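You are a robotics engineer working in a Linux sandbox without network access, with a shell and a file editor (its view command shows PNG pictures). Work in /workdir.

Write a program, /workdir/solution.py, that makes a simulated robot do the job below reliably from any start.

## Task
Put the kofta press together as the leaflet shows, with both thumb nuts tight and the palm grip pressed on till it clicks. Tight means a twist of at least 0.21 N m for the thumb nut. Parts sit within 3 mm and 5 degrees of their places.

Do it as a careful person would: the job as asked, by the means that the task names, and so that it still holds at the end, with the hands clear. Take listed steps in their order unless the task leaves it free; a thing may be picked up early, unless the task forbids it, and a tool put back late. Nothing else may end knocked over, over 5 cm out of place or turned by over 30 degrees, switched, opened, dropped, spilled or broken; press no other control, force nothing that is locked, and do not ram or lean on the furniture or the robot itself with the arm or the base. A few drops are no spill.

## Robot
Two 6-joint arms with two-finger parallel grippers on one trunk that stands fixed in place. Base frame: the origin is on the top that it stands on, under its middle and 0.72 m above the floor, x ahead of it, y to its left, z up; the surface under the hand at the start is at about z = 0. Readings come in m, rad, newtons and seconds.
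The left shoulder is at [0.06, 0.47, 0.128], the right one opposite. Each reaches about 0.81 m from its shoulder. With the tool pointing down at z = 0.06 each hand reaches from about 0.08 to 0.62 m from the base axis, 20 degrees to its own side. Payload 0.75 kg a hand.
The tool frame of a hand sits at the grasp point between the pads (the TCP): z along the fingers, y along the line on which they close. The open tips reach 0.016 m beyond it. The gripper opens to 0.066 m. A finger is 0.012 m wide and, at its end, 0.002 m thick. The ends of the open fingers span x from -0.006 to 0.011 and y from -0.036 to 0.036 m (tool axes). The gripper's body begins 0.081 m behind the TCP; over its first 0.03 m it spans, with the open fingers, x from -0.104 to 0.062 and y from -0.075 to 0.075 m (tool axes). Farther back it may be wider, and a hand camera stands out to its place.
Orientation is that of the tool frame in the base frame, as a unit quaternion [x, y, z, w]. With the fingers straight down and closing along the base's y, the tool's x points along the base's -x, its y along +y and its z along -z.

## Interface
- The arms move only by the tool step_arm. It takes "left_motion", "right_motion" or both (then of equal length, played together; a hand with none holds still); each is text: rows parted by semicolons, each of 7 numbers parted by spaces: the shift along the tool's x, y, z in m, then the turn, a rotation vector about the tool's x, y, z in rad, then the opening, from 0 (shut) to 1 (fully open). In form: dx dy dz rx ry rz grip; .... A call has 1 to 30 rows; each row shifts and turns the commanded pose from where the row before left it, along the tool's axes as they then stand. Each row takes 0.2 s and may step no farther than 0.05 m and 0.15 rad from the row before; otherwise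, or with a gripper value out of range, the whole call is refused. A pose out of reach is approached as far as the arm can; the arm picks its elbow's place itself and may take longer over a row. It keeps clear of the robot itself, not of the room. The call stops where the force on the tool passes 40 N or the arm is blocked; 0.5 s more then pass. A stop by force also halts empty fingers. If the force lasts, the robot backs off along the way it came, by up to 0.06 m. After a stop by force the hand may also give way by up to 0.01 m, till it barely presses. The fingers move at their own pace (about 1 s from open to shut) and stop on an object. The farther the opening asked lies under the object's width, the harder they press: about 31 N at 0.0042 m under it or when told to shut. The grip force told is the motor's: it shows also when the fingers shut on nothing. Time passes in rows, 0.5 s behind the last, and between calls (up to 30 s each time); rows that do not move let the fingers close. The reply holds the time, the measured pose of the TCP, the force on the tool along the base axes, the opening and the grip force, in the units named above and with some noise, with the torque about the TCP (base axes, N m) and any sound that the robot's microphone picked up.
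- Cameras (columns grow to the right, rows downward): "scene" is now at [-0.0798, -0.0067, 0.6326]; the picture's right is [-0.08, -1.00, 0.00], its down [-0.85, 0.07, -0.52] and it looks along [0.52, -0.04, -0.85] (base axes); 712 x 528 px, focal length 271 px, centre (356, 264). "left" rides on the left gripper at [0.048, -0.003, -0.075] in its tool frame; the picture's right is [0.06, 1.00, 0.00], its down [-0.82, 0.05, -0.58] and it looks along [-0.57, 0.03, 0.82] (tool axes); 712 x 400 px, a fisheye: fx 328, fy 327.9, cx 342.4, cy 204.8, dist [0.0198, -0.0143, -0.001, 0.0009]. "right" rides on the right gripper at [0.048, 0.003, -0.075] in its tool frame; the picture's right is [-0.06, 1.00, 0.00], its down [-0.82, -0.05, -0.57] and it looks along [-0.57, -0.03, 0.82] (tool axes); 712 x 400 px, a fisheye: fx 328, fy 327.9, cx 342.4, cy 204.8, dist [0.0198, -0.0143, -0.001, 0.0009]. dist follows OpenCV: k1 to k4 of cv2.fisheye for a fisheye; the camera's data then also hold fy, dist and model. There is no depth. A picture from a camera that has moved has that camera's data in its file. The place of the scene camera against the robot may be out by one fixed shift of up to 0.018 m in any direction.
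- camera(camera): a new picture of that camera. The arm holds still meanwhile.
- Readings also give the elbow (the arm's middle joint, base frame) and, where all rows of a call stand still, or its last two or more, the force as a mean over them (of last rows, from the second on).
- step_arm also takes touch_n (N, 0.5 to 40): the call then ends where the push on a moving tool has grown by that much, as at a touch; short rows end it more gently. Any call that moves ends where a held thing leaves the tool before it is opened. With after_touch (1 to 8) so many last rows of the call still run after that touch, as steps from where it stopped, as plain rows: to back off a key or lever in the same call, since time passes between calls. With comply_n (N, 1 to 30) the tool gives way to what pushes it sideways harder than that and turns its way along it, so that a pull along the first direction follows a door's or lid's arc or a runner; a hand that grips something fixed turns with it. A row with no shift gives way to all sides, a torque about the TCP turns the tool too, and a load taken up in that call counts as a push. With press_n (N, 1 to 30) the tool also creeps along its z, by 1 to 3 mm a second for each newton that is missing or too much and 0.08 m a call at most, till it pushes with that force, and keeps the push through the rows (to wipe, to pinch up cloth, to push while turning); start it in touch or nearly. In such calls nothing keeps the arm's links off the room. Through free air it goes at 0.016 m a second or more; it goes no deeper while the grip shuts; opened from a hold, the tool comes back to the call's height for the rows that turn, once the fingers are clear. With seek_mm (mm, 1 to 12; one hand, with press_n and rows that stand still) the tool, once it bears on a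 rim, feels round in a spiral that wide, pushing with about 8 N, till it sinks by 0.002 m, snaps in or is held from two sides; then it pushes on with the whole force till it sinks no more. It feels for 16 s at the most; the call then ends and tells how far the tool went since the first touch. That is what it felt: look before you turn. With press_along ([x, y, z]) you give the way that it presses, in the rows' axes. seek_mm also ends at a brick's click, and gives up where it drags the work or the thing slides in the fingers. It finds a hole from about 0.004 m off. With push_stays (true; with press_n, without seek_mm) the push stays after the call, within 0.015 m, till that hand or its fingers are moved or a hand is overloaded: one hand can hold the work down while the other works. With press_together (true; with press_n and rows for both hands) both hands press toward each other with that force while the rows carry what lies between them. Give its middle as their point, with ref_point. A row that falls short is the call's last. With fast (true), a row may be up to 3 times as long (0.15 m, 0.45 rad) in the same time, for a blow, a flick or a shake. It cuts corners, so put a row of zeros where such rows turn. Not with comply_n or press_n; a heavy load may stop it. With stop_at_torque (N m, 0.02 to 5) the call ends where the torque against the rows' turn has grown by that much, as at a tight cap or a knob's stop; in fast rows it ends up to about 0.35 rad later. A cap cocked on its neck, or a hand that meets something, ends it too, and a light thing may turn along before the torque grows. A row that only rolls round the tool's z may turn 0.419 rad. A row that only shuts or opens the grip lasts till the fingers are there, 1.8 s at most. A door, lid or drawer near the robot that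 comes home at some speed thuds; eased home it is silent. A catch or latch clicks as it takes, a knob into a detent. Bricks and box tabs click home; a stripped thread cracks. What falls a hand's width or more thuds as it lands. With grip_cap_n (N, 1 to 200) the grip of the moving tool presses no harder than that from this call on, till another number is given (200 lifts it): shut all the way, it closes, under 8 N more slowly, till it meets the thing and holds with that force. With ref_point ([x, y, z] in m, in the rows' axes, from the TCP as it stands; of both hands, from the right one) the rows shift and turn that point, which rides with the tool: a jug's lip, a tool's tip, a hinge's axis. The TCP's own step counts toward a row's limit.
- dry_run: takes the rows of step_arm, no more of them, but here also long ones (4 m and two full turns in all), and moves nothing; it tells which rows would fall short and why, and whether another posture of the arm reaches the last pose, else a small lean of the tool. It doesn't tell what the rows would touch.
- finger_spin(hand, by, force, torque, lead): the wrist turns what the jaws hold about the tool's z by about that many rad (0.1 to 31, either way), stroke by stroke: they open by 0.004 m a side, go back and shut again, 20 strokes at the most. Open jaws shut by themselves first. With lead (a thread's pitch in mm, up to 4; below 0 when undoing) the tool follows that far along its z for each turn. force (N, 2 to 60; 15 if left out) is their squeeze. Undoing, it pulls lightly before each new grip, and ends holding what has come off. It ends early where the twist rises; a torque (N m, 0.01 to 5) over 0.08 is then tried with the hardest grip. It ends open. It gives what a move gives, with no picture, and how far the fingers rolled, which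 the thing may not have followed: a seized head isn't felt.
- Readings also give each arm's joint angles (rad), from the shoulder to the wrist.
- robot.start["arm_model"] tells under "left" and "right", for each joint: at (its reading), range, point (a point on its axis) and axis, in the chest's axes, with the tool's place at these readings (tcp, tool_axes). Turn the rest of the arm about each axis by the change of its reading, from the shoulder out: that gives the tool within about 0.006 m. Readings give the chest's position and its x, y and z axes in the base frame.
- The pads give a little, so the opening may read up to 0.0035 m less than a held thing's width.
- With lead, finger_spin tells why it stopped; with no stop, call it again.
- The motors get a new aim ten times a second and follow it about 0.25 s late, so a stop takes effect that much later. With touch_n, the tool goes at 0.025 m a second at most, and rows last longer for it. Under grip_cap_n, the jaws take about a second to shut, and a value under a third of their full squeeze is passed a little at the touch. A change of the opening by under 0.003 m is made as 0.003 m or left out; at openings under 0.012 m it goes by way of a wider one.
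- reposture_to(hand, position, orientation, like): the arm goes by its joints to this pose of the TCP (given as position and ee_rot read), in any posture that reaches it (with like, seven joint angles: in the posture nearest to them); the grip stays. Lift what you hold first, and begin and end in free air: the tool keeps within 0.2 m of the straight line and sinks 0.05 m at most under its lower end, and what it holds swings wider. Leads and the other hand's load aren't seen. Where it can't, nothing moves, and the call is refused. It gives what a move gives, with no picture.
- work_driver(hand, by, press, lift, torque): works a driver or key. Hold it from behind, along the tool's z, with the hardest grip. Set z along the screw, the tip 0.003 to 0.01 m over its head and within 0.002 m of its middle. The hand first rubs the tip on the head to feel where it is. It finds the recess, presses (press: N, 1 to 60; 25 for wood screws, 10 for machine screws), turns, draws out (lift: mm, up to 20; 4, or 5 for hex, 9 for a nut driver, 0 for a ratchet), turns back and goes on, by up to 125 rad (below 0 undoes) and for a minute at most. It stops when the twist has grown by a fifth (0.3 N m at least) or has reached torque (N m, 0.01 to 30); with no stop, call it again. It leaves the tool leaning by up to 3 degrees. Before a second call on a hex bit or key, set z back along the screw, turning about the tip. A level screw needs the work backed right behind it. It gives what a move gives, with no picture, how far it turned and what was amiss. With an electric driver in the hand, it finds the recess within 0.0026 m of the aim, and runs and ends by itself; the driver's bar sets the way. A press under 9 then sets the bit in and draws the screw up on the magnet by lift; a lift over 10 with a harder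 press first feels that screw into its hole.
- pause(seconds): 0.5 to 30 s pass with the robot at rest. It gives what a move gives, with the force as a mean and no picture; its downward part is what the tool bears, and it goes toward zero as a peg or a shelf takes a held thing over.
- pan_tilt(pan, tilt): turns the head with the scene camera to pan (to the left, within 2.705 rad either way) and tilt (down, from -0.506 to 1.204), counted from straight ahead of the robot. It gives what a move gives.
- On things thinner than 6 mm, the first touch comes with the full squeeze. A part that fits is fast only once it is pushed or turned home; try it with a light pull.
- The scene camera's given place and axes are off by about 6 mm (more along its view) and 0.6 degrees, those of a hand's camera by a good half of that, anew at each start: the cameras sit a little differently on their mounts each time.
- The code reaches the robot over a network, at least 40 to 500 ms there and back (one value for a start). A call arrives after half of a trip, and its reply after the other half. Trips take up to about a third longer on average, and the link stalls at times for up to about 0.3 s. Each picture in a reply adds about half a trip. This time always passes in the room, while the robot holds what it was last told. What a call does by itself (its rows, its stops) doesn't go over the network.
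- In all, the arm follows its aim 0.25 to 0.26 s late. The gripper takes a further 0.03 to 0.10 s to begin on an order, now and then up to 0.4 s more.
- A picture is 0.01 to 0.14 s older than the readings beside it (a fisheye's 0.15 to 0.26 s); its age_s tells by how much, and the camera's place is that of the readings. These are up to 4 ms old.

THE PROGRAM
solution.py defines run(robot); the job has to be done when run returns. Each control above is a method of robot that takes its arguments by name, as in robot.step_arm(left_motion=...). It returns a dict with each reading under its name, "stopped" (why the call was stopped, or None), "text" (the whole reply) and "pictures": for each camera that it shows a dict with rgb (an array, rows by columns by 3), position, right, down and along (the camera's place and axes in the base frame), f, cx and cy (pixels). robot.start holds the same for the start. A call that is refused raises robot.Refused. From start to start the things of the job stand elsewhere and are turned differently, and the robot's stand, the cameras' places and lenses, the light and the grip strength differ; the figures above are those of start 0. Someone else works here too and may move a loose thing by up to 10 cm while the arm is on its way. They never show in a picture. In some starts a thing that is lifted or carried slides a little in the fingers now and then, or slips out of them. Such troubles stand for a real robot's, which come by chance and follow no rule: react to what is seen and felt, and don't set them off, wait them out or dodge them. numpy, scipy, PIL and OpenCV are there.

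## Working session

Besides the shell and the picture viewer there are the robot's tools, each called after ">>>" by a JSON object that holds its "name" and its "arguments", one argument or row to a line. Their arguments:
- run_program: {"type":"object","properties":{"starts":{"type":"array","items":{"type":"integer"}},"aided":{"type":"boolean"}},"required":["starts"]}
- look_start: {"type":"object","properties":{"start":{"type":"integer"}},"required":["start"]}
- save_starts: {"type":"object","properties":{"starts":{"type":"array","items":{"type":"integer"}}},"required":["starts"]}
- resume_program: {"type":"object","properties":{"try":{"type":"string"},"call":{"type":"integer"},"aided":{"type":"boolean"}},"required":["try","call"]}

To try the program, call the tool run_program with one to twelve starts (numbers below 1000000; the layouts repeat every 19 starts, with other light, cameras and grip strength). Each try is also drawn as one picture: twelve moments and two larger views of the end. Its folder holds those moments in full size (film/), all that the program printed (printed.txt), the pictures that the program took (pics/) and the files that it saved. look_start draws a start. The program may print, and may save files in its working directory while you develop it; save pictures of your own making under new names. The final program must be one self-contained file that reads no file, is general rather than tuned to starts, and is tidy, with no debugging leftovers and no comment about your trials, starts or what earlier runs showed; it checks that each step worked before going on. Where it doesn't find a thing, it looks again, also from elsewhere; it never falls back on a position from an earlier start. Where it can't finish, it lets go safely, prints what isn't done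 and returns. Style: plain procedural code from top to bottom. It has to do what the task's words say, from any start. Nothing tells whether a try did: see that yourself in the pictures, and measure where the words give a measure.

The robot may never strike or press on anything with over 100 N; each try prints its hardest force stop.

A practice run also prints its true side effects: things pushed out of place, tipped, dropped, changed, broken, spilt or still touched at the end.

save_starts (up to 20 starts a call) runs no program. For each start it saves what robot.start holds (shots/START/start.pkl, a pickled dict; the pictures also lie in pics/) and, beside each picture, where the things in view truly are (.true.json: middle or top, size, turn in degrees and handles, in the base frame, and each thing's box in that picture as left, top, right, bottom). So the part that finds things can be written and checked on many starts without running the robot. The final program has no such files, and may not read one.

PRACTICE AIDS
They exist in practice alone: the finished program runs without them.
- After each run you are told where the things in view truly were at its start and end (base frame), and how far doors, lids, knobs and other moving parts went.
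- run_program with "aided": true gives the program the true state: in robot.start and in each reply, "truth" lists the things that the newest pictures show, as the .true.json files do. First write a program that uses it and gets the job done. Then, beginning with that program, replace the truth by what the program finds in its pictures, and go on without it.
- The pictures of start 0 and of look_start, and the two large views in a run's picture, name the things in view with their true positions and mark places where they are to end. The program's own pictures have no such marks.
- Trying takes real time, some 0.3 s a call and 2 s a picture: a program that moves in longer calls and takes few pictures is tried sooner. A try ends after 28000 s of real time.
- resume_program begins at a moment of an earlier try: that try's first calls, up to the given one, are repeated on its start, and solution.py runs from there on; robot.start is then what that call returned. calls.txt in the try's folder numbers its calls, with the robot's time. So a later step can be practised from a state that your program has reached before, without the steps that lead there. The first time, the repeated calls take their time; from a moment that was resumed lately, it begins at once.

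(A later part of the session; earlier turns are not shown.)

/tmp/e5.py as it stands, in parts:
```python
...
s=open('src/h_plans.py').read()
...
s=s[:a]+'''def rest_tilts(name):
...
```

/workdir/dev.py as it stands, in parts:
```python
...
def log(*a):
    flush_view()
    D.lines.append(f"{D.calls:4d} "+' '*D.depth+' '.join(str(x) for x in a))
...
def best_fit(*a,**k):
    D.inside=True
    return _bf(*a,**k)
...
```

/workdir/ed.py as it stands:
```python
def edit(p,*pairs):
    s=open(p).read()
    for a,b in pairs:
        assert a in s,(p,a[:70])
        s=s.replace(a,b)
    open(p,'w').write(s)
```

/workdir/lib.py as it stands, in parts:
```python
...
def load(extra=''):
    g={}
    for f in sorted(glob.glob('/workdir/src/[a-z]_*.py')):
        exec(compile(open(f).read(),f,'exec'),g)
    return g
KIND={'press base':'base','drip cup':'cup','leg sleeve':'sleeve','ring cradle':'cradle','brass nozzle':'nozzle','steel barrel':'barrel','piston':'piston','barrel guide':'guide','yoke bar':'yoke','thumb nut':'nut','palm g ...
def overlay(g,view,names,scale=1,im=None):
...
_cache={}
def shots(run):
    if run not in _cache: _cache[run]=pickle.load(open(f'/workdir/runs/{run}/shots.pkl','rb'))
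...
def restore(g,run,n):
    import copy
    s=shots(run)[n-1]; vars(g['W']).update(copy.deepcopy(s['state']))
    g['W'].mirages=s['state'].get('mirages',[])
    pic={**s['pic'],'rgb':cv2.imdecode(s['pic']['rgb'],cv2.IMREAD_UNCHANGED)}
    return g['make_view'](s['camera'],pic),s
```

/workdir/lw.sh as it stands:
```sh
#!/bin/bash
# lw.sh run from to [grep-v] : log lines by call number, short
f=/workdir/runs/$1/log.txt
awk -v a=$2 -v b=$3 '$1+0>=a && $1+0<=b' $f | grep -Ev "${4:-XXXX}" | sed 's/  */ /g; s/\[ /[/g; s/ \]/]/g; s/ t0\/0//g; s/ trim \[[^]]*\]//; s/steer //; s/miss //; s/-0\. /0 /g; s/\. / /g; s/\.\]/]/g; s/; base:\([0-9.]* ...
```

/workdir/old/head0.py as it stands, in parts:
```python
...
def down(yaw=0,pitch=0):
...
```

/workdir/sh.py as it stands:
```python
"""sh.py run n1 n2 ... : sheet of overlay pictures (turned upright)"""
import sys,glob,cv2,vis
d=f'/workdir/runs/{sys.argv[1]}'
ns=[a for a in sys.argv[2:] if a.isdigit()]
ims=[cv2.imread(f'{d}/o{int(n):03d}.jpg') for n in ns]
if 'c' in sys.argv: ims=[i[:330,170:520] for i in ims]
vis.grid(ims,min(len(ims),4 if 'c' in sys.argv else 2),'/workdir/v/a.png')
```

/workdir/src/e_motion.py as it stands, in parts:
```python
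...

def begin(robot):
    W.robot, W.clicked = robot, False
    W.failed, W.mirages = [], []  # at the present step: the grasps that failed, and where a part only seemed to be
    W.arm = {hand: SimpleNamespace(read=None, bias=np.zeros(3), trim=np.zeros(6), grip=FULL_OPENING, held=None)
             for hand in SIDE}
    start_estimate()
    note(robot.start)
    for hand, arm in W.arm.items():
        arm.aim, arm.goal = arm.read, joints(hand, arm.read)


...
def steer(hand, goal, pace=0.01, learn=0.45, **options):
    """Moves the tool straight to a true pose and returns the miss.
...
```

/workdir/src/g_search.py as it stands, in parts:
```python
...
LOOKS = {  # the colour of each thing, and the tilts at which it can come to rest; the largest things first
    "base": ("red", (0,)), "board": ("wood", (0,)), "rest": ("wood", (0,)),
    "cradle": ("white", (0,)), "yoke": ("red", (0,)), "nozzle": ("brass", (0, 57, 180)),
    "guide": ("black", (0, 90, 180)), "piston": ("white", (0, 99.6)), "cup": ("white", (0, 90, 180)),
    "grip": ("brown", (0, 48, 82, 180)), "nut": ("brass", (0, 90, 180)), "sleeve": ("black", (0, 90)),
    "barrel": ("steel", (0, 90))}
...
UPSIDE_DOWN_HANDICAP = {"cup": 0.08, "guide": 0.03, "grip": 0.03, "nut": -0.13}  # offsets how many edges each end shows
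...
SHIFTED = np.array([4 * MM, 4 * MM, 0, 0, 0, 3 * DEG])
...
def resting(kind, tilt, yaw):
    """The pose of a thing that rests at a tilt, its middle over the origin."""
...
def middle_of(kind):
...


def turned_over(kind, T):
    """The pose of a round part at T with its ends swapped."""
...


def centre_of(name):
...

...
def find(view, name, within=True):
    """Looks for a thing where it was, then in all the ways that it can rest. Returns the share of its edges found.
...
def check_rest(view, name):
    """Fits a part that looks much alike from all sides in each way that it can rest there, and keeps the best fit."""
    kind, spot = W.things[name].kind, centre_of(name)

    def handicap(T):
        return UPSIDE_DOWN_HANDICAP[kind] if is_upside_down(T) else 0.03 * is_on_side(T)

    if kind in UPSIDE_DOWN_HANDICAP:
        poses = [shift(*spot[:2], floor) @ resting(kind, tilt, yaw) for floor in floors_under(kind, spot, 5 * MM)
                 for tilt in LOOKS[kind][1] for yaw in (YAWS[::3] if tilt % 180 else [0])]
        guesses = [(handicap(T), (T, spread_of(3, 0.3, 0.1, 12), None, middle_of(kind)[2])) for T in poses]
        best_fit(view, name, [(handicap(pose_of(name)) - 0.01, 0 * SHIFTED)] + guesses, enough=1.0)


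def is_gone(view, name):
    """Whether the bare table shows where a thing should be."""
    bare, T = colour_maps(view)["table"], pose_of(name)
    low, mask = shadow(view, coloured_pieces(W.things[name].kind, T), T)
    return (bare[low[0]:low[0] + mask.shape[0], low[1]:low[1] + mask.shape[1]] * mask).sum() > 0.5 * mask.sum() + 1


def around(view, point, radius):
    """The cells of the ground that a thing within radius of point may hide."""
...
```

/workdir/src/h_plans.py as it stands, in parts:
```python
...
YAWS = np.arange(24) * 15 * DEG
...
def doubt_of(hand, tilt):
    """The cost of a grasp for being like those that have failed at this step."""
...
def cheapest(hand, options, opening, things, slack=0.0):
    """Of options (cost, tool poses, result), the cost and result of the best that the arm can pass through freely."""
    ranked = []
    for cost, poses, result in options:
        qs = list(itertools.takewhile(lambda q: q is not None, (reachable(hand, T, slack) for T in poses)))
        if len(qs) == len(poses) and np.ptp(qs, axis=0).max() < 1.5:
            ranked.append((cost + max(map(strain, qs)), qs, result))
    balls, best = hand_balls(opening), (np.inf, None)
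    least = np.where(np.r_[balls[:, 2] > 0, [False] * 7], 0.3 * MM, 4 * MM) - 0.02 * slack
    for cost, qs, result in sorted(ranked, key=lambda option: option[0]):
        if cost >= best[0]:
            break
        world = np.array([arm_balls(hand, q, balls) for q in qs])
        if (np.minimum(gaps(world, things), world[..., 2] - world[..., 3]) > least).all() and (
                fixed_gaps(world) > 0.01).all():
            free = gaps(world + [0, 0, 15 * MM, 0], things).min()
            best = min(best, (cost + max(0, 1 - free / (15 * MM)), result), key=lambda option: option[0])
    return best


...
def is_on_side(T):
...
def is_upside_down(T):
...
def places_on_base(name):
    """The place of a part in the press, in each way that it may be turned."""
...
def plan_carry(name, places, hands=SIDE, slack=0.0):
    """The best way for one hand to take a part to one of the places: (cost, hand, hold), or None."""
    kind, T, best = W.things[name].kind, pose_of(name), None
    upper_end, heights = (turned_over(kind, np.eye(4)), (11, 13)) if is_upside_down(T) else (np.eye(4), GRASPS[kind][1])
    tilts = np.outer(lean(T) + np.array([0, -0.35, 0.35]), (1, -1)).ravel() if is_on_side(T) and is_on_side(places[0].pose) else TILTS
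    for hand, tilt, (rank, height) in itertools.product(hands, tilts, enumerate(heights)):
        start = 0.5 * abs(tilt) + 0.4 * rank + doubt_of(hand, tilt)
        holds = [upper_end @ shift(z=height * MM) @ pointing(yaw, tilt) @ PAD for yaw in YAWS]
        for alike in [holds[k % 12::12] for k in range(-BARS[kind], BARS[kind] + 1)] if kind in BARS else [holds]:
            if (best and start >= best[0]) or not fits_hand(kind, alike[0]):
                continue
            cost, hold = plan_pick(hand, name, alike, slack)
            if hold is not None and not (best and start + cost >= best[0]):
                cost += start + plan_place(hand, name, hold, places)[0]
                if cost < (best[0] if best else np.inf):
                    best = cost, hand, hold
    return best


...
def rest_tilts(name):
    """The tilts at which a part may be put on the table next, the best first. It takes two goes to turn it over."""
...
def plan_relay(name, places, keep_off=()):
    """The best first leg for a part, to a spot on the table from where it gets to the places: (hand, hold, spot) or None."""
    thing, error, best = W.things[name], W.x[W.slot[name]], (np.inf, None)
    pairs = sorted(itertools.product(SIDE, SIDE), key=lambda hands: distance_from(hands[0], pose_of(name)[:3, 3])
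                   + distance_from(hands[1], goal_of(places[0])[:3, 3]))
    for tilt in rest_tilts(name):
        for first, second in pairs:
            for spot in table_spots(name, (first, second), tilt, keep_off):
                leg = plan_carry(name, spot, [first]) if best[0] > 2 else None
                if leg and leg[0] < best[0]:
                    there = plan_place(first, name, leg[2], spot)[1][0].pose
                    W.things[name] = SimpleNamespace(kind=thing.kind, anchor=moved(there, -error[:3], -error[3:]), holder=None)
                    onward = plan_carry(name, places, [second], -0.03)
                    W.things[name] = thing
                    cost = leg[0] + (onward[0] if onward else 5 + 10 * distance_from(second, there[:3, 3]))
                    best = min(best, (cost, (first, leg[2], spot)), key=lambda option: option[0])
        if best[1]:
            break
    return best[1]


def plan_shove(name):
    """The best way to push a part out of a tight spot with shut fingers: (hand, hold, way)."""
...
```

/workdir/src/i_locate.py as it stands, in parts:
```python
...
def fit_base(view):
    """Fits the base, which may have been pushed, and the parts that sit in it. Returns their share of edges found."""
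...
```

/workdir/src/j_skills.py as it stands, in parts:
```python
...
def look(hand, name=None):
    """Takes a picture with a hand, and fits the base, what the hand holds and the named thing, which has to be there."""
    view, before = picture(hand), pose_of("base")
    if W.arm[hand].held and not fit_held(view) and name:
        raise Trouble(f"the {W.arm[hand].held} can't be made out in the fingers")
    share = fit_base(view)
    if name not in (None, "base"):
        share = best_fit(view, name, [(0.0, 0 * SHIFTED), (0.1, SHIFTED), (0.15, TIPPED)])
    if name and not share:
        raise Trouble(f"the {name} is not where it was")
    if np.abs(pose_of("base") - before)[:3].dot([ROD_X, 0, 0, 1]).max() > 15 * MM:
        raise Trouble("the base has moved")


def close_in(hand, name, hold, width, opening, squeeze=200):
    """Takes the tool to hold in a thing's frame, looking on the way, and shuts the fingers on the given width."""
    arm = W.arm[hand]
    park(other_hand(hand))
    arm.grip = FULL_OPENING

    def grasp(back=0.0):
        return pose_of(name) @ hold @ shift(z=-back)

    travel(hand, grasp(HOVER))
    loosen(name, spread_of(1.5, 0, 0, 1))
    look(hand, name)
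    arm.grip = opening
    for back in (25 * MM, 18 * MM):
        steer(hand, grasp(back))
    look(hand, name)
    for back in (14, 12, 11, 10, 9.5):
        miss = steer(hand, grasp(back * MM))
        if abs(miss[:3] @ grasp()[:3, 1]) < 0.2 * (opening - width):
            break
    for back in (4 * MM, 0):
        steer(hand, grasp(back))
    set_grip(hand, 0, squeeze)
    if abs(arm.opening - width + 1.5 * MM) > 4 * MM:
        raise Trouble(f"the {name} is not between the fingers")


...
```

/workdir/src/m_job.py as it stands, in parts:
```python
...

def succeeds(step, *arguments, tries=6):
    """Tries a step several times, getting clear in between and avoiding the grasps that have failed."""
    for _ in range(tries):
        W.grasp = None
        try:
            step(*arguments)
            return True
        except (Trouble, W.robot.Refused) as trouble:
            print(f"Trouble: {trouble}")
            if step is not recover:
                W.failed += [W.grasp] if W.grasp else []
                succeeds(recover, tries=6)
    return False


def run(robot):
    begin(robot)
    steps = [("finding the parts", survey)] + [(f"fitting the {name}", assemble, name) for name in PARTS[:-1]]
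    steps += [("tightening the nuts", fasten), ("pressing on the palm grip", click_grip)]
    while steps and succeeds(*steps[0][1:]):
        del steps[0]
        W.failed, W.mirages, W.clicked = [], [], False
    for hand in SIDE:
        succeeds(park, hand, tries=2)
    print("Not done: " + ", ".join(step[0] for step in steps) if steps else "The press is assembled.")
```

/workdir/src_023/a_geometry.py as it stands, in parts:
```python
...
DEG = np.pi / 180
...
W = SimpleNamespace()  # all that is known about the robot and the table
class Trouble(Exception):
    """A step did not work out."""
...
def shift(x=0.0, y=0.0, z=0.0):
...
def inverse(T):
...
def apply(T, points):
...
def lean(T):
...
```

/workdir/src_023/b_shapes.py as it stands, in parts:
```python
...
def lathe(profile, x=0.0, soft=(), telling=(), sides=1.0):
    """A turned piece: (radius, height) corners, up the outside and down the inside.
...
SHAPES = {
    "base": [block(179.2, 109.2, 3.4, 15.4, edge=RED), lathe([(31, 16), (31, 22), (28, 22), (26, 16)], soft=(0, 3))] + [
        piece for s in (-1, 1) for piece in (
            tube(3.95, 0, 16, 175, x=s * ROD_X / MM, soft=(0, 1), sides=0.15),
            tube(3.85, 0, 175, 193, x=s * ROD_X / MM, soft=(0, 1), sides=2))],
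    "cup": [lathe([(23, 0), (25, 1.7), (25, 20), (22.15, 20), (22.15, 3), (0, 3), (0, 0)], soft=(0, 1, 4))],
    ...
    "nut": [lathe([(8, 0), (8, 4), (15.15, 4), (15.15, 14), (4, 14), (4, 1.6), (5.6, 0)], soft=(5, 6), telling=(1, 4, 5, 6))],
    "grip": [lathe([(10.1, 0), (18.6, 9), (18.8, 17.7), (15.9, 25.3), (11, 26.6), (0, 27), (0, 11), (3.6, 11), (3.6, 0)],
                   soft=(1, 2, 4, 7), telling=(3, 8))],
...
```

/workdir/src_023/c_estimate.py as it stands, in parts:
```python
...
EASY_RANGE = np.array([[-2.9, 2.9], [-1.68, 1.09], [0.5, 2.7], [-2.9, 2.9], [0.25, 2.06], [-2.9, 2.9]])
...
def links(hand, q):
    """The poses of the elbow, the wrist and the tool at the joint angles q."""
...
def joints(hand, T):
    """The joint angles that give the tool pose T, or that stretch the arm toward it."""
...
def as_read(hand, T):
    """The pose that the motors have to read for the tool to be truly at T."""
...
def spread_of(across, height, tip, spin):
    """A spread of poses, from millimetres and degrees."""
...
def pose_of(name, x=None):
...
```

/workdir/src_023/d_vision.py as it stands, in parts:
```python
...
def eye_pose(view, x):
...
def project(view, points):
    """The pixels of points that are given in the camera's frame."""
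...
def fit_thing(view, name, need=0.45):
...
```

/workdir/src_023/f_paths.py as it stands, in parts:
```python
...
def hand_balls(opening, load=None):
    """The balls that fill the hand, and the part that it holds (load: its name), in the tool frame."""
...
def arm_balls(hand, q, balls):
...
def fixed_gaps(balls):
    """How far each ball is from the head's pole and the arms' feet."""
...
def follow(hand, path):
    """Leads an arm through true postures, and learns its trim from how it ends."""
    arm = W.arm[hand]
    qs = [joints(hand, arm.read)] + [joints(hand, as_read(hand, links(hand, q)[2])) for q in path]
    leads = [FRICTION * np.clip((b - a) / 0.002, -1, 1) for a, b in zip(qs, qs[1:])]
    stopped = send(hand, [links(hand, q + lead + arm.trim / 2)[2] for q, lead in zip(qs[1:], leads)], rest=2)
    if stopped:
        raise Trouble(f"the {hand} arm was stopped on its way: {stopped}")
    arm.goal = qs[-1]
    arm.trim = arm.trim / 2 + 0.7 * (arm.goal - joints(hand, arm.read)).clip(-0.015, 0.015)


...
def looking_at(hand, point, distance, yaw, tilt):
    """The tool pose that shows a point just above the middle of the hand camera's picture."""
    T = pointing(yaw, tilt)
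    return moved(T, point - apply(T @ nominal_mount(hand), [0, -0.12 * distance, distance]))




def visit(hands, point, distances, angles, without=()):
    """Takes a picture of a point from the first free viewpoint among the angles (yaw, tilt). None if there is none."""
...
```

```bash
cd /workdir && cat > t42.py <<'E'
"""scores of each rest of a part"""
import sys,numpy as np
from lib import *
g=load(); W=g['W']; globals().update({k:v for k,v in g.items() if k[0]!='_'})
tiles=[]
for a in sys.argv[1:]:
    run,n,name=a.split(':'); v,s=restore(g,run,int(n)); kind=name.split()[0]; fit_base(v); find(v,name,around(v,centre_of(name),0.13)); spot=centre_of(name); st=W.x,W.P,W.things,W.slot; r=[]
    for tilt in LOOKS[kind][1]:
        W.x,W.P,W.things,W.slot=(p.copy() for p in st)
        sh=best_fit(v,name,[(0,(shift(*spot[:2],0)@resting(kind,tilt,yaw),spread_of(3,.3,.1,12),None,middle_of(kind)[2])) for yaw in (YAWS[::3] if tilt%180 else [0])],0.2,1.0)
        r.append(f"{tilt}:{sh:.2f}")
        p=project(v,apply(inverse(eye_pose(v,W.x)),spot)); w=int(70*v.focal[0]/np.linalg.norm(spot-eye_pose(v,W.x)[:3,3])/1000); k=240/w
        im=overlay(g,v,[name],k); tiles.append(cv2.getRectSubPix(im,(240,240),tuple(map(float,(p+.5)*k))))
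    print(a,r,[t['tilt'] for t in s['truth'] if KIND[t['name']]==kind])
k=len(LOOKS[kind][1]); cv2.imwrite('v/a.png',np.vstack([np.hstack(tiles[i:i+k]) for i in range(0,len(tiles),k)]))
E
python t42.py 024_start55:170:grip 024_start55:193:grip 024_start55:171:grip
```

```text
024_start55:170:grip ['0:0.58', '48:0.72', '82:0.66', '180:0.59'] [180]
024_start55:193:grip ['0:0.51', '48:0.71', '82:0.56', '180:0.66'] [180]
024_start55:171:grip ['0:0.46', '48:0.70', '82:0.42', '180:0.35'] [180]
```

View /workdir/v/a.png

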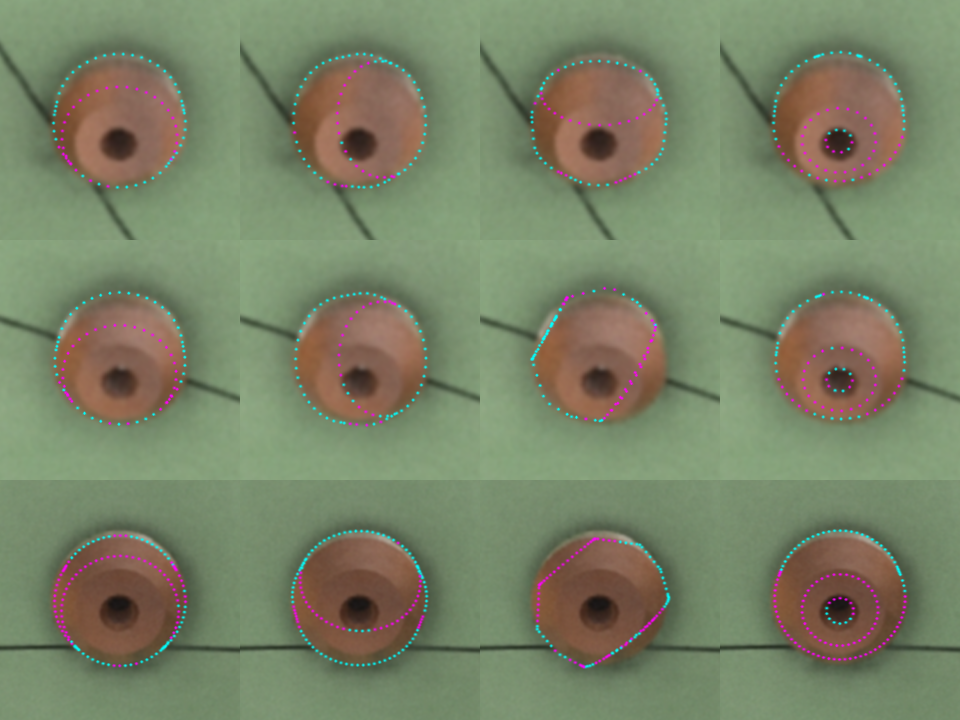

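```bash
cd /workdir && sed -n '/^def piece_edges/,/^def /p' src/b_shapes.py | head -60; cat > t43.py <<'E'
"""collect close pictures of the grip with the true tilt"""
import sys,glob,os,numpy as np
from lib import *
import lib
g=load(); W=g['W']; globals().update({k:v for k,v in g.items() if k[0]!='_'})
out=[]; rng=np.random.default_rng(0)
for d in sorted(glob.glob('runs/02[234]_start*')):
    run=os.path.basename(d); lib._cache.clear(); L=open(d+'/log.txt').read()
    for s in shots(run):
        if s['camera']=='scene' or 'grip' not in s['state']['things']: continue
        t=[t for t in s['truth'] if t['name']=='palm grip']
        if not t or t[0]['centre'][2]>0.02 or s['state']['things']['grip'].holder: continue
        if not any('grip:' in l for l in L.split('\n') if f"pic {s['n']} " in l): continue
        if t[0]['tilt']<5 and rng.random()>0.12: continue
        s['run']=run; out.append(s)
os.makedirs('runs/grips',exist_ok=True); pickle.dump(out,open('runs/grips/shots.pkl','wb'))
print([(i+1,s['run'][:3]+'_'+s['run'][9:],s['n'],[t['tilt'] for t in s['truth'] if t['name']=='palm grip'][0],[t['centre'][2] for t in s['truth'] if t['name']=='palm grip'][0]) for i,s in enumerate(out)])
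E
python t43.py | tr -d "' "
```

```text
def piece_edges(piece, eye, gap):
    """Points on the edges of a piece as seen from eye: tangents, outward ways, is outline, colour change, worth."""
    eye = eye - piece.centre * [1, 0, 0]
    lines = []

    def straight(a, b, out, outline):
        count = max(1, int(np.linalg.norm(b - a) / gap))
        points = a + (b - a) * ((np.arange(count) + 0.5) / count)[:, None]
        lines.append((points, unit(b - a), out, outline, piece.sides))

    if piece.profile is None:
        axes, centre = np.eye(3), piece.centre * UP
        for along in range(3 if piece.ends else 1):
            i, j = (along + 1) % 3, (along + 2) % 3
            for a, b in itertools.product((-1, 1), repeat=2):
                middle = centre + piece.half * (a * axes[i] + b * axes[j])
                outline = a * (eye - middle)[i] * b * (eye - middle)[j] < 0
                straight(middle - piece.half * axes[along], middle + piece.half * axes[along],
                         a * axes[i] + b * axes[j], outline)
    else:
        corners = piece.profile
        sides = np.roll(corners, -1, 0) - corners
        normals = unit(sides[:, ::-1] * [1, -1])
        for k, (r, z) in enumerate(corners):
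            if r > 0:
                angle = np.linspace(0, 2 * np.pi, max(10, int(2 * np.pi * r / gap)), endpoint=False)
                radial = np.stack([np.cos(angle), np.sin(angle), 0 * angle], 1)
                points = r * radial + z * UP
                a, b = (n[0] * radial + n[1] * UP for n in (normals[k - 1], normals[k]))
                outline = (a * (eye - points)).sum(1) * (b * (eye - points)).sum(1) < 0
                shows = outline | (k not in piece.soft)
                lines.append((points[shows], np.cross(UP, radial[shows]), (a + b)[shows], outline[shows],
                              3.0 if k in piece.telling else 1.0))
            if sides[k, 1] > 0:
                cosine = (r + sides[k, 0] * (eye[2] - z) / sides[k, 1]) / (np.hypot(*eye[:2]) + 1e-9)
                for s in (-1, 1) if abs(cosine) < 1 else ():
                    angle = np.arctan2(eye[1], eye[0]) + s * np.arccos(cosine)
                    radial = np.array([np.cos(angle), np.sin(angle), 0])
                    start = r * radial + z * UP
                    straight(start, start + sides[k, 0] * radial + sides[k, 1] * UP, radial, True)
    points = np.vstack([line[0] for line in lines]) + piece.centre * [1, 0, 0]
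    tangents, outward = (np.vstack([np.broadcast_to(line[i], line[0].shape) for line in lines]) for i in (1, 2))
    outline, worth = (np.concatenate([np.broadcast_to(line[i], len(line[0])) for line in lines]) for i in (3, 4))
    return points, tangents, outward, outline, np.outer(outline, piece.edge), worth * np.where(outline, 1, 0.4)


def piece_hides(piece, eye, points):
[(1,022_1,215,0,0.014),(2,022_1,216,0,0.014),(3,022_11,19,0,0.014),(4,022_11,157,0,0.014),(5,022_15,155,0,0.014),(6,023_39,13,0,0.014),(7,023_39,194,51,0.017),(8,023_39,195,51,0.017),(9,023_39,196,51,0.017),(10,023_40,12,0,0.014),(11,023_42,178,0,0.014),(12,023_43,12,0,0.014),(13,023_46,204,0,0.014),(14,024_39,206,0,0.014),(15,024_40,191,0,0.014),(16,024_44,178,51,0.017),(17,024_44,179,51,0.017),(18,024_44,180,51,0.017),(19,024_44,182,51,0.017),(20,024_44,183,51,0.017),(21,024_44,184,51,0.017),(22,024_44,186,51,0.017),(23,024_44,187,51,0.017),(24,024_44,188,51,0.017),(25,024_44,190,51,0.017),(26,024_44,191,51,0.017),(27,024_44,192,51,0.017),(28,024_44,194,51,0.017),(29,024_44,195,51,0.017),(30,024_44,196,51,0.017),(31,024_44,198,51,0.017),(32,024_44,199,51,0.017),(33,024_44,200,51,0.017),(34,024_49,15,0,0.014),(35,024_52,13,0,0.014),(36,024_52,222,0,0.014),(37,024_53,195,0,0.014),(38,024_54,9,0,0.014),(39,024_54,201,56,0.018),(40,024_54,202,56,0.018),(41,024_54,206,56,0.018),(42,024_54,207,56,0.018),(43,024_54,208,56,0.018),(44,024_55,163,51,0.017),(45,024_55,164,51,0.017),(46,024_55,165,51,0.017),(47,024_55,169,180,0.014),(48,024_55,170,180,0.014),(49,024_55,171,180,0.014),(50,024_55,172,180,0.014),(51,024_55,191,180,0.014),(52,024_55,193,180,0.014),(53,024_55,194,180,0.014),(54,024_55,195,180,0.014),(55,024_55,217,180,0.014),(56,024_55,219,180,0.014),(57,024_55,220,180,0.014),(58,024_55,221,180,0.014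),(59,024_55,229,180,0.014),(60,024_55,231,180,0.014),(61,024_55,232,180,0.014),(62,024_55,233,180,0.014),(63,024_55,240,51,0.017),(64,024_55,241,51,0.017),(65,024_55,242,51,0.017)]
```

```bash
cd /workdir && cat > t44.py <<'E'
"""refit the grip's profile"""
import sys,numpy as np
from lib import *
g=load(); W=g['W']; globals().update({k:v for k,v in g.items() if k[0]!='_'})
def shape(p):
    SHAPES['grip']=[lathe([(p[0],0),(p[1],p[2]),(p[3],p[4]),(p[5],p[6]),(p[7],p[8]),(p[9],p[10]),(0,27),(0,11),(p[11],11),(p[11],0)],soft=(1,2,3,5,8),telling=(9,))]
p=np.array([11.5,15.3,4.5,18.8,10,18.8,17.7,15.9,25.3,11,26.6,4.4]); shape(p)
S=[]
for n in (2,4,5,11,13,14,15,36,8,9,17,18,41,42,43,45,46,64,65,48,49,50,53,54,57,58,61,62):
    v,s=restore(g,'grips',n); tilt=[t['tilt'] for t in s['truth'] if t['name']=='palm grip'][0]; spot=centre_of('grip')
    S.append([v,tilt,spot,None,{k:v for k,v in vars(W).items()}])
def init():
  for e in S:
    vars(W).update(e[4]); st=W.x,W.P,W.things,W.slot
    best_fit(e[0],'grip',[(0,(shift(*e[2][:2],0)@resting('grip',e[1],yaw),spread_of(3,1.5,.5,12),None,.0135)) for yaw in (YAWS[::2] if e[1]%180 else [0])],0.2,1.0); e[3]=pose_of('grip')
    e[5:]=[W.x.copy()]
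def score(p):
    shape(p); r=[]
    for e in S:
        vars(W).update(e[4]); W.x=e[5].copy()
        r.append(best_fit(e[0],'grip',[(0,(e[3],spread_of(1.5,1.5,.7,4),None,.0135))],0.1,1.0))
    return np.array(r)
def show(r): print(np.round(p,1),'%.3f | %.2f %.2f %.2f'%(r.mean(),r[:8].mean(),r[8:19].mean(),r[19:].mean()),flush=True)
for step in (0.8,0.8,0.5,0.5,0.3):
    shape(p); init(); best=score(p); show(best)
    for i in range(len(p)):
        for sgn in (1,-1):
            q=p.copy(); q[i]+=sgn*step*(0.5 if i in(3,5,10,11) else 1); r=score(q)
            if r.mean()>best.mean(): p,best=q,r; break
show(best); print(best.round(2))
E
OMP_NUM_THREADS=1 timeout 560 python t44.py
```

```text
[11.5 15.3  4.5 18.8 10.  18.8 17.7 15.9 25.3 11.  26.6  4.4] 0.768 | 0.81 0.73 0.78
[11.5 16.1  5.3 18.8  9.2 18.8 17.7 15.9 24.5 11.8 26.2  4.8] 0.812 | 0.80 0.77 0.87
[11.5 16.1  5.3 18.8  8.4 18.8 18.5 15.9 24.5 12.6 26.6  4.8] 0.823 | 0.81 0.80 0.87
[11.5 16.1  5.3 18.6  7.9 18.8 18.5 15.9 24.5 12.6 26.6  4.8] 0.831 | 0.83 0.80 0.87
[11.5 16.1  5.3 18.6  7.9 18.8 18.5 15.9 24.5 12.1 26.6  4.8] 0.828 | 0.83 0.80 0.87
```

```bash
cd /workdir && python - <<'E'
from ed import edit
edit('src/b_shapes.py',
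('[(10.1, 0), (18.6, 9), (18.8, 17.7), (15.9, 25.3), (11, 26.6), (0, 27), (0, 11), (3.6, 11), (3.6, 0)]','[(11.5, 0), (18.6, 8.2), (18.8, 18.5), (15.9, 24.6), (12.2, 26.6), (0, 27), (0, 11), (4.8, 11), (4.8, 0)]'))
edit('src/g_search.py',('(0, 48, 82, 180)','(0, 52, 82, 180)'))
E
cat > t45.py <<'E'
import sys,numpy as np
from lib import *
g=load(); W=g['W']; globals().update({k:v for k,v in g.items() if k[0]!='_'})
o=[]
for n in list(range(1,66))[int(sys.argv[1])::2]:
    v,s=restore(g,'grips',n); tilt=[t['tilt'] for t in s['truth'] if t['name']=='palm grip'][0]
    if np.linalg.norm(eye_pose(v,W.x)[:3,3]-centre_of('grip'))<0.17: continue
    sh=find(v,'grip',around(v,centre_of('grip'),0.13)); check_rest(v,'grip'); o.append((n,tilt,round(lean(pose_of('grip'))/DEG),round(float(fit_thing(v,'grip',0.1)),2)))
print(o)
E
export OMP_NUM_THREADS=1; (python t45.py 0 > a.txt 2>&1 & python t45.py 1 > b.txt 2>&1; wait); cat a.txt b.txt | tr -d ' '
```

```text
[(3,0,0,0.84),(5,0,0,0.83),(7,51,52,0.78),(11,0,0,0.79),(15,0,0,0.86),(19,51,48,0.77),(25,51,48,0.79),(31,51,52,0.83),(35,0,0,0.8),(39,56,82,0.51),(41,56,52,0.71),(47,180,180,0.81),(63,51,52,0.8)]
[(6,0,0,0.81),(10,0,0,0.89),(12,0,0,0.83),(14,0,0,0.78),(16,51,48,0.81),(22,51,48,0.81),(28,51,48,0.77),(34,0,0,0.87),(38,0,0,0.86),(40,56,52,0.51),(44,51,52,0.78),(48,180,180,0.87),(52,180,180,0.86),(56,180,180,0.83),(60,180,180,0.88)]
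```

```bash
cd /workdir && cat > t46.py <<'E'
"""close check of which end is up, before the grasp"""
import sys,glob,re,os,numpy as np
from lib import *
import lib
g=load(); W=g['W']; globals().update({k:v for k,v in g.items() if k[0]!='_'})
out=[]
for d in sorted(glob.glob('runs/02[234]_start*'))[int(sys.argv[1])::2]:
    run=os.path.basename(d); lib._cache.clear(); L=open(d+'/log.txt').read().split('\n')
    for i,l in enumerate(L):
        m=re.search(r'PICK (nut 2|nut|guide|grip|cup) ',l)
        if not m: continue
        name=m.group(1); kind=name.split()[0]; ps=[int(re.search(r'pic (\d+)',x).group(1)) for x in L[i:i+14] if ' pic ' in x][:2]
        if len(ps)<2: continue
        v,s=restore(g,run,ps[1])
        if name not in W.things or W.things[name].holder or v.camera=='scene': continue
        ts=[t for t in s['truth'] if KIND[t['name']]==kind]
        a=best_fit(v,name,[(0,0*SHIFTED),(.1,SHIFTED)])
        if not ts or not a or is_on_side(pose_of(name)): continue
        t=min(ts,key=lambda t:np.linalg.norm(centre_of(name)-t['centre'])); le=lean(pose_of(name))/DEG
        b=best_fit(v,name,[(0,(turned_over(kind,pose_of(name)),spread_of(3,1,.1,0)))],0.3)
        out.append((kind,run[:3]+'_'+run[9:],s['n'],round(le),t['tilt'],round(a,2),round(b,2)))
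pickle.dump(out,open(f'runs/ends{sys.argv[1]}.pkl','wb'))
E
export OMP_NUM_THREADS=1; (python t46.py 0 & python t46.py 1; wait); python - <<'E'
import pickle,numpy as np
o=pickle.load(open('runs/ends0.pkl','rb'))+pickle.load(open('runs/ends1.pkl','rb'))
for k in ('cup','guide','nut','grip'):
    r=[x for x in o if x[0]==k]; up=[x for x in r if x[3]<30 and x[4]<30]
    print(k,len(up),'upright: b-a',np.percentile([x[6]-x[5] for x in up],[0,50,90,100]).round(2),'a min',min(x[5] for x in up))
    print('  ',[(x[1],x[2],x[3],x[4],float(x[5]),float(x[6])) for x in r if x not in up])
E
grep -n '"guide"' -A1 src/b_shapes.py; python t42.py 024_start39:120:guide 024_start53:123:guide 023_start40:129:guide
```

```text
cup 46 upright: b-a [-0.08  0.02  0.04  0.07] a min 0.74
   []
guide 40 upright: b-a [-0.82 -0.76 -0.48 -0.4 ] a min 0.68
   [('023_40', 129, 0, 180, 0.5, 0.44)]
nut 75 upright: b-a [-0.54 -0.41 -0.32 -0.27] a min 0.8
   [('023_45', 191, 180, 180, 0.88, 0.36), ('024_49', 158, 0, 180, 0.74, 0.89)]
grip 27 upright: b-a [-0.43 -0.3  -0.23 -0.1 ] a min 0.7
   []
52:    "guide": [lathe([(20.7, 0), (23, 2), (23, 7), (28, 7), (28, 17), (5.3, 17), (5.3, 0)], soft=(0, 1, 2, 3))],
53-    "yoke": bar(18, 5.45),
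024_start39:120:guide ['0:0.41', '90:0.00', '180:0.53'] []
024_start53:123:guide ['0:0.29', '90:0.24', '180:0.62'] []
023_start40:129:guide ['0:0.35', '90:0.27', '180:0.68'] [180]
```

View /workdir/v/a.png

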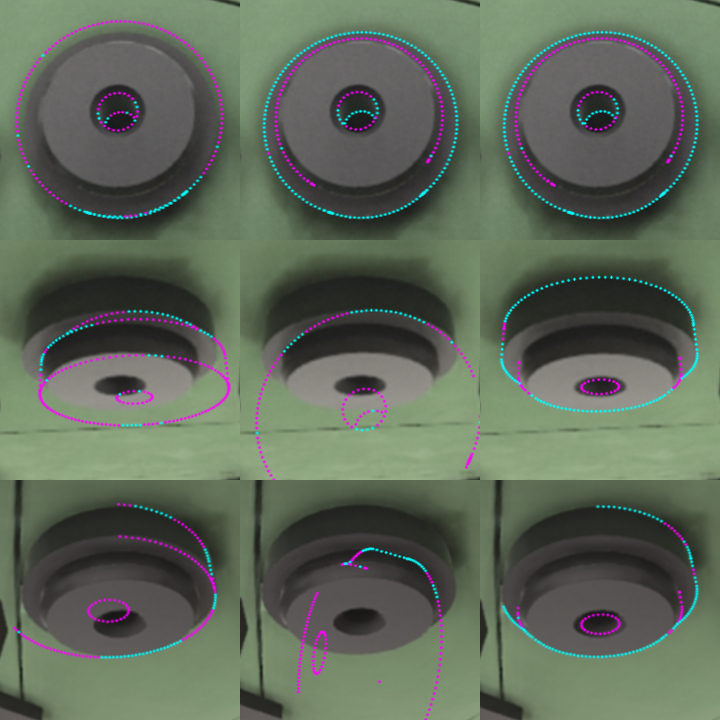

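```bash
cd /workdir && cat > t47.py <<'E'
"""refit the guide's profile"""
import sys,numpy as np
from lib import *
g=load(); W=g['W']; globals().update({k:v for k,v in g.items() if k[0]!='_'})
def shape(p):
    SHAPES['guide']=[lathe([(p[0],0),(p[1],p[2]),(p[1],p[3]),(28,p[3]),(28,17),(5.3,17),(5.3,1.5),(p[4],0)],soft=(1,2,6),telling=(7,))]
p=np.array([20,23,3.5,7,7.0]); shape(p); S=[]
for run,n,tilt in (('024_start39',119,180),('024_start39',120,180),('024_start39',127,90),('024_start39',128,90),('024_start53',122,180),('024_start53',123,180),('024_start53',130,90),('024_start53',131,90),('023_start40',128,180),('023_start40',129,180)):
    v,s=restore(g,run,n)
    if 'guide' not in W.things: continue
    S.append([v,tilt,centre_of('guide'),None,{k:v for k,v in vars(W).items()}])
def init():
  for e in S:
    vars(W).update(e[4])
    best_fit(e[0],'guide',[(0,(shift(*e[2][:2],0)@resting('guide',e[1],yaw),spread_of(4,1.5,.5,12),None,.0085)) for yaw in (YAWS[::2] if e[1]%180 else [0])],0.2,1.0); e[3]=pose_of('guide'); e[5:]=[W.x.copy()]
def score(p):
    shape(p); r=[]
    for e in S:
        vars(W).update(e[4]); W.x=e[5].copy()
        r.append(best_fit(e[0],'guide',[(0,(e[3],spread_of(1.5,1.5,.7,4),None,.0085))],0.1,1.0))
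    return np.array(r)
for step in (0.8,0.8,0.5,0.3,0.3):
    shape(p); init(); best=score(p)
    for i in range(len(p)):
        for sgn in (1,-1):
            q=p.copy(); q[i]+=sgn*step; r=score(q)
            if r.mean()>best.mean(): p,best=q,r; break
    print(p.round(1),best.round(2))
E
OMP_NUM_THREADS=1 timeout 500 python t47.py
```

```text
[20.8 22.2  2.7  7.   7. ] [0.69 0.66 0.83 0.75 0.84 0.82 0.83 0.93 0.8  0.81]
[20.8 22.2  2.7  7.   7. ] [0.7  0.66 0.84 0.75 0.84 0.82 0.83 0.93 0.81 0.82]
[20.3 22.2  2.2  7.   7.5] [0.69 0.74 0.84 0.77 0.82 0.82 0.83 0.93 0.81 0.83]
[20.3 22.2  2.5  7.   7.2] [0.7  0.74 0.84 0.77 0.83 0.82 0.83 0.93 0.82 0.83]
[20.3 22.2  2.5  7.   7.2] [0.69 0.74 0.84 0.77 0.83 0.82 0.83 0.93 0.82 0.83]
```

```bash
cd /workdir && python - <<'E'
from ed import edit
edit('src/b_shapes.py',
('''[lathe([(20.7, 0), (23, 2), (23, 7), (28, 7), (28, 17), (5.3, 17), (5.3, 0)], soft=(0, 1, 2, 3))],''',
'''[lathe([(20.3, 0), (22.3, 2.4), (22.3, 7), (28, 7), (28, 17), (5.3, 17), (5.3, 1.5), (7.2, 0)],
                    soft=(1, 2, 6), telling=(7,))],'''))
edit('src/g_search.py',
('''    if kind in UPSIDE_DOWN_HANDICAP:
        poses''','''    if kind in UPSIDE_DOWN_HANDICAP and not (name in W.inverted and is_upside_down(pose_of(name))):
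        poses'''),
('''def is_gone(view, name):''','''def check_upright(view, name):
    """Sees from very close by whether a part that seemed to stand upright on the table is upside down."""
    kind, T = W.things[name].kind, pose_of(name)
    if kind in ("guide", "nut", "grip") and not W.things[name].holder and lean(T) < 0.1:
        need = max(0.7, fit_thing(view, name) or 0.0)
        if best_fit(view, name, [(0.0, (turned_over(kind, T), spread_of(3, 1, 0.1, 0)))], need):
            W.inverted.append(name)
            raise Trouble(f"the {name} is upside down")


def is_gone(view, name):'''))
edit('src/e_motion.py',
('''    W.robot, W.clicked = robot, False
    W.failed, W.mirages = [], []  # at the present step: the grasps that failed, and where a part only seemed to be
''','''    W.robot = robot
    begin_step()
'''),
('''def begin(robot):''','''def begin_step():
    W.clicked = False
    W.failed = []  # the grasps that have failed at this step
    W.mirages = []  # where a part only seemed to be
    W.inverted = []  # the parts that a very close look has shown to be upside down


def begin(robot):'''))
edit('src/m_job.py',('        W.failed, W.mirages, W.clicked = [], [], False\n','        begin_step()\n'),('def succeeds(step, *arguments, tries=6):','def succeeds(step, *arguments, tries=8):'))
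edit('src/j_skills.py',
('''        raise Trouble("the base has moved")
''','''        raise Trouble("the base has moved")
    return view
'''),
('''        steer(hand, grasp(back))
    look(hand, name)
''','''        steer(hand, grasp(back))
    check_upright(look(hand, name), name)
'''))
edit('src/f_paths.py',
('''    qs = [joints(hand, arm.read)] + [joints(hand, as_read(hand, links(hand, q)[2])) for q in path]
''','''    limits = (EASY_RANGE + [-0.11, 0.11]).T
    qs = [joints(hand, arm.read)] + [joints(hand, as_read(hand, links(hand, q)[2])).clip(*limits) for q in path]
'''),
('''0.12 * distance, distance]))




def visit''','''0.12 * distance, distance]))


def visit'''))
edit('src/h_plans.py',
('''fixed_gaps(world) > 0.01).all():''','''fixed_gaps(world) > 0.018 - 0.1 * slack).all():'''),
('''        start = 0.5 * abs(tilt) + 0.4 * rank + doubt_of(hand, tilt)
''','''        if doubt_of(hand, tilt) > 1.5:
            continue
        start = 0.5 * abs(tilt) + 0.4 * rank + doubt_of(hand, tilt)
'''),
('''    for tilt in rest_tilts(name):
        for first''','''    for slack, tilt in itertools.product((0.0, 0.08), rest_tilts(name)):
        for first'''),
('plan_carry(name, spot, [first]) if','plan_carry(name, spot, [first], slack) if'))
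edit('lib.py',("    g['W'].mirages=s['state'].get('mirages',[])\n","    g['W'].mirages=s['state'].get('mirages',[]); g['W'].inverted=[]\n"))
E
cat > t48.py <<'E'
import sys,time,numpy as np
from lib import *
g=load(); W=g['W']; globals().update({k:v for k,v in g.items() if k[0]!='_'})
np.set_printoptions(precision=2,suppress=True,linewidth=200)
for run,n,name,fails in (('024_start50',32,'cup',0),('024_start44',178,'grip',0),('024_start44',178,'grip',3)):
    v,s=restore(g,run,n); fit_thing(v,name); check_rest(v,name); W.failed=[('left',50*DEG)]*fails; t=time.process_time(); p=places_on_base(name)
    a=plan_carry(name,p); b=None if a else plan_relay(name,p); plan=a[1:] if a else b
    if plan:
        T=pose_of(name)@plan[1]; q=joints(plan[0],as_read(plan[0],T)); print(run,'direct' if a else 'relay',plan[0],q,T[:3,2],'gap',fixed_gaps(arm_balls(plan[0],q,hand_balls(.054))).min().round(3),'cpu %.1f'%(time.process_time()-t))
    else:
        try: h,hold,way=plan_shove(name); print(run,'shove',h,way,'cpu %.1f'%(time.process_time()-t))
        except Trouble as e: print(e)
E
export OMP_NUM_THREADS=1; python t48.py; (python t46.py 0 & python t46.py 1; wait); python - <<'E'
import pickle,numpy as np
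o=pickle.load(open('runs/ends0.pkl','rb'))+pickle.load(open('runs/ends1.pkl','rb'))
for k in ('guide','grip'):
    r=[x for x in o if x[0]==k]; up=[x for x in r if x[3]<30 and x[4]<30]
    print(k,len(up),'upright: b-a',np.percentile([x[6]-x[5] for x in up],[0,50,90,100]).round(2),'a min',min(x[5] for x in up),'b max',max(x[6] for x in up))
    print('  ',[(x[1],x[2],x[3],x[4],float(x[5]),float(x[6])) for x in r if x not in up])
E
```

```text
024_start50 relay left [ 0.66  1.04  0.84 -0.39  0.27  0.54] [ 0.71 -0.42 -0.56] gap 0.182 cpu 3.0
024_start44 direct left [ 2.17 -0.27  2.67 -0.33  1.06  0.71] [ 0.38  0.06 -0.92] gap 0.006 cpu 0.3
024_start44 direct left [ 2.17 -0.27  2.67 -0.33  1.06  0.71] [ 0.38  0.06 -0.92] gap 0.006 cpu 0.3
guide 40 upright: b-a [-0.85 -0.78 -0.73 -0.68] a min 0.68 b max 0.0
   [('023_40', 129, 0, 180, 0.5, 0.57)]
grip 27 upright: b-a [-0.43 -0.3  -0.23 -0.1 ] a min 0.7 b max 0.62
   []
```

```bash
cd /workdir && python - <<'E'
from ed import edit
edit('src/g_search.py',('need = max(0.7, fit_thing(view, name) or 0.0)','need = max(0.65, (fit_thing(view, name) or 0.0) + 0.05)'),('(turned_over(kind, T), spread_of(3, 1, 0.1, 0))','(turned_over(kind, T), spread_of(5, 1, 0.1, 0))'))
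edit('src/h_plans.py',
('''    least = np.where(''','''    misread = np.r_[W.x[W.slot[hand]][6:9], 0]  # the robot keeps clear of itself by its own readings
    least = np.where('''),
('fixed_gaps(world) > 0.018 - 0.1 * slack).all():','fixed_gaps(world - misread) > 0.012).all():'))
edit('t46.py',('spread_of(3,1,.1,0)','spread_of(5,1,.1,0)'))
E
export OMP_NUM_THREADS=1; python t48.py; (python t46.py 0 & python t46.py 1; wait); python - <<'E'
import pickle,numpy as np
o=pickle.load(open('runs/ends0.pkl','rb'))+pickle.load(open('runs/ends1.pkl','rb'))
for k in ('guide','grip','nut'):
    r=[x for x in o if x[0]==k]; up=[x for x in r if x[3]<30 and x[4]<30]
    print(k,len(up),'upright: b-a',np.percentile([x[6]-x[5] for x in up],[0,50,90,100]).round(2),'a min',min(x[5] for x in up),'b max',max(x[6] for x in up))
    print('  ',[(x[1],x[2],x[3],x[4],float(x[5]),float(x[6])) for x in r if x not in up])
E
```

```text
024_start50 relay left [ 0.66  1.04  0.84 -0.39  0.27  0.54] [ 0.71 -0.42 -0.56] gap 0.182 cpu 3.5
024_start44 relay left [ 2.03 -0.04  2.5  -0.2   1.23  0.54] [ 0.39  0.36 -0.85] gap 0.011 cpu 8.6
024_start44 relay left [ 2.03 -0.04  2.5  -0.2   1.23  0.54] [ 0.39  0.36 -0.85] gap 0.011 cpu 7.4
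guide 40 upright: b-a [-0.82 -0.72 -0.39 -0.37] a min 0.68 b max 0.42
   [('023_40', 129, 0, 180, 0.5, 0.83)]
grip 27 upright: b-a [-0.43 -0.3  -0.23 -0.1 ] a min 0.7 b max 0.62
   []
nut 75 upright: b-a [-0.5  -0.41 -0.33 -0.27] a min 0.8 b max 0.68
   [('023_45', 191, 180, 180, 0.88, 0.36), ('024_49', 158, 0, 180, 0.74, 0.89)]
```

```bash
cd /workdir && grep -h "TROUBLE" runs/024_start*/log.txt | grep -v "TEST DROP\|out of reach\|can't be found\|no hand" | awk '{$1="";print}' | sort | uniq -c | sort -rn | cut -c1-120; ./lw.sh 024_start53 555 640 "z=|steer|grip [0-9]" 130 | grep -B6 -A3 "no free way" | head -24; grep -B4 "TROUBLE the barrel is not" runs/024_start52/log.txt | head -6 | cut -c1-150;  grep -B3 "TROUBLE the base is not" runs/024_start49/log.txt | head -4 | cut -c1-150
```

```text
      8  TROUBLE the grip doesn't go in
      5  TROUBLE the nut 2 doesn't run down
      4  TROUBLE the right arm was stopped: stopped in row 5 (right hand): the held thing left the tool; the commanded p
      4  TROUBLE the right arm was stopped on its way: stopped in row 5 (right hand): the held thing left the tool; the 
      4  TROUBLE the left arm was stopped: stopped in row 2 (left hand): the held thing left the tool; the commanded pos
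      4  TROUBLE the guide is not where it was
      4  TROUBLE the base is not where it was
      3  TROUBLE the left arm was stopped: stopped in row 4 (left hand): the held thing left the tool; the commanded pos
      3  TROUBLE the grip can't be made out in the fingers
      2  TROUBLE the right arm was stopped on its way: stopped in row 7 (right hand): the held thing left the tool; the 
      2  TROUBLE the left arm was stopped: stopped in row 6 (left hand): the held thing left the tool; the commanded pos
      2  TROUBLE the left arm was stopped on its way: stopped in row 6 (left hand): the held thing left the tool; the co
      2  TROUBLE the grip has left the fingers
      2  TROUBLE the barrel is not where it was
      2  TROUBLE no free way for the right arm
 503  pic 108 right base:0.75 e[ -7 -14  0] t0/0; barrel:0.00 e[ -7 -16  0] t0/0; barrel:0.65 e[ -7 -15  0] t0/0; barrel:0.00 e[ -7 -15  0] t0/0;
 503  PICK barrel right tilt 20 q=[ 0.7  0.7  1.   0.   1.  -0.1] cpu 201 real 1546
 504   travel right [515.3 -95.  111.5] tilt 20 miss [-0.5 -0.1  5.8]
 505   pic 109 right barrel:0.00 e[28 42 0] t0/0;
 505   TROUBLE the barrel is not where it was
 505  TROUBLE the barrel is not where it was
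 119  SET_DOWN right
 120   travel right [288.6  45.8 265. ] tilt 31 miss [0.5 0.3 1.8]
 121   pic 36 right sleeve:0.92 e[-3 4 0] t0/0 L[ 0.6 -0.3 -0.5  0.1  1.1 -0.3];
 121   TROUBLE the base is not where it was
```

```bash
cd /workdir && grep -B8 -A6 -m1 "TROUBLE no free way" runs/024_start53/log.txt | sed 's/  */ /g' | cut -c1-140; grep -A12 -m1 "TROUBLE the base is not" runs/024_start49/log.txt | sed 's/  */ /g'| grep -v steer | cut -c1-140;  grep -B3 -m1 "TROUBLE the base is not" runs/024_start54/log.txt | sed 's/  */ /g'| cut -c1-150; python sh.py 024_start49 36 37
```

```text
 448 steer z=132.6 miss [-2.4 -3. -5.4 -0.8 0.5 0.2] trim [-2 -6 22 -3 -6 -6] F [3 3 0]
 449 steer z=130.7 miss [-2.7 -1.8 -5.7 -0.6 0.5 -0.1] trim [-1 -6 28 -3 -9 -6] F [4 6 0]
 450 steer z=123.2 miss [-0.9 -1.4 -1.5 -0.4 0.5 0.2] trim [-2 -5 28 -2 -6 -7] F [3 5 2]
 451 steer z=119.5 miss [-1.1 -0.8 -2.8 -0.1 0.3 -0.1] trim [ -2 -6 30 0 -10 -7] F [-2 -2 0]
 452 grip 0 -> 8.9 33.0N
 453 steer z=164.8 miss [-1. 0. 2.1 0. 0.1 0.1] trim [ -2 -6 30 0 -10 -7] F [ 3 3 -2]
 454 pic 98 right piston:0.81 e[ 3 -3 0] t1/1 L[ 0.5 -0.8 -0.4 0.3 0.5 -0.5]; base:0.70 e[ 3 -3 0] t0/0;
 454 SET_DOWN right
 454 TROUBLE no free way for the right arm
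 454 TROUBLE no free way for the right arm
 454 RECOVER 
 457 grip 0 -> 8.9 32.5N
 457 PUT_ASIDE right
 458 pic 99 right piston:0.80 e[ 3 -4 0] t1/1 L[ 0.5 -0.7 -0.5 0.3 0.4 -0.5]; base:0.75 e[ 3 -3 0] t0/0;
 459 steer z=210.1 miss [-0.9 -0.9 -2.7 -0.2 0.3 0.4] trim [ -2 -6 30 0 -10 -7] F [-6 -8 -4]
 121 TROUBLE the base is not where it was
 121 TROUBLE the base is not where it was
 121 RECOVER 
 124 grip 0 -> 17.6 33.3N
 124 PUT_ASIDE right
 125 pic 37 right sleeve:0.94 e[-3 3 -1] t0/0 L[ 0.6 -0.3 -0.4 0.1 1.1 -0.3];
 127 pic 38 right sleeve:0.91 e[-3 4 0] t0/0 L[ 0.6 -0.3 -0.4 0.1 1.1 -0.3];
 127 SET_DOWN right
 129 travel right [ 99.6 -138. 72.4] tilt 31 miss [-1. -0.9 0.1]
 130 pic 39 right sleeve:0.94 e[-3 5 0] t1/1 L[ 0.6 -0.2 -0.5 0.1 1.1 -0.4]; base:0.84 e[-3 5 0] t0/0;
 113 SET_DOWN right
 114 travel right [ 214.3 -106.9 265.5] tilt 30 miss [ 1.3 0.9 -0.6]
 115 pic 34 right sleeve:0.92 e[6 5 0] t0/1 L[ 0. -0.1 0.1 -0. 0.1 0. ];
 115 TROUBLE the base is not where it was
```

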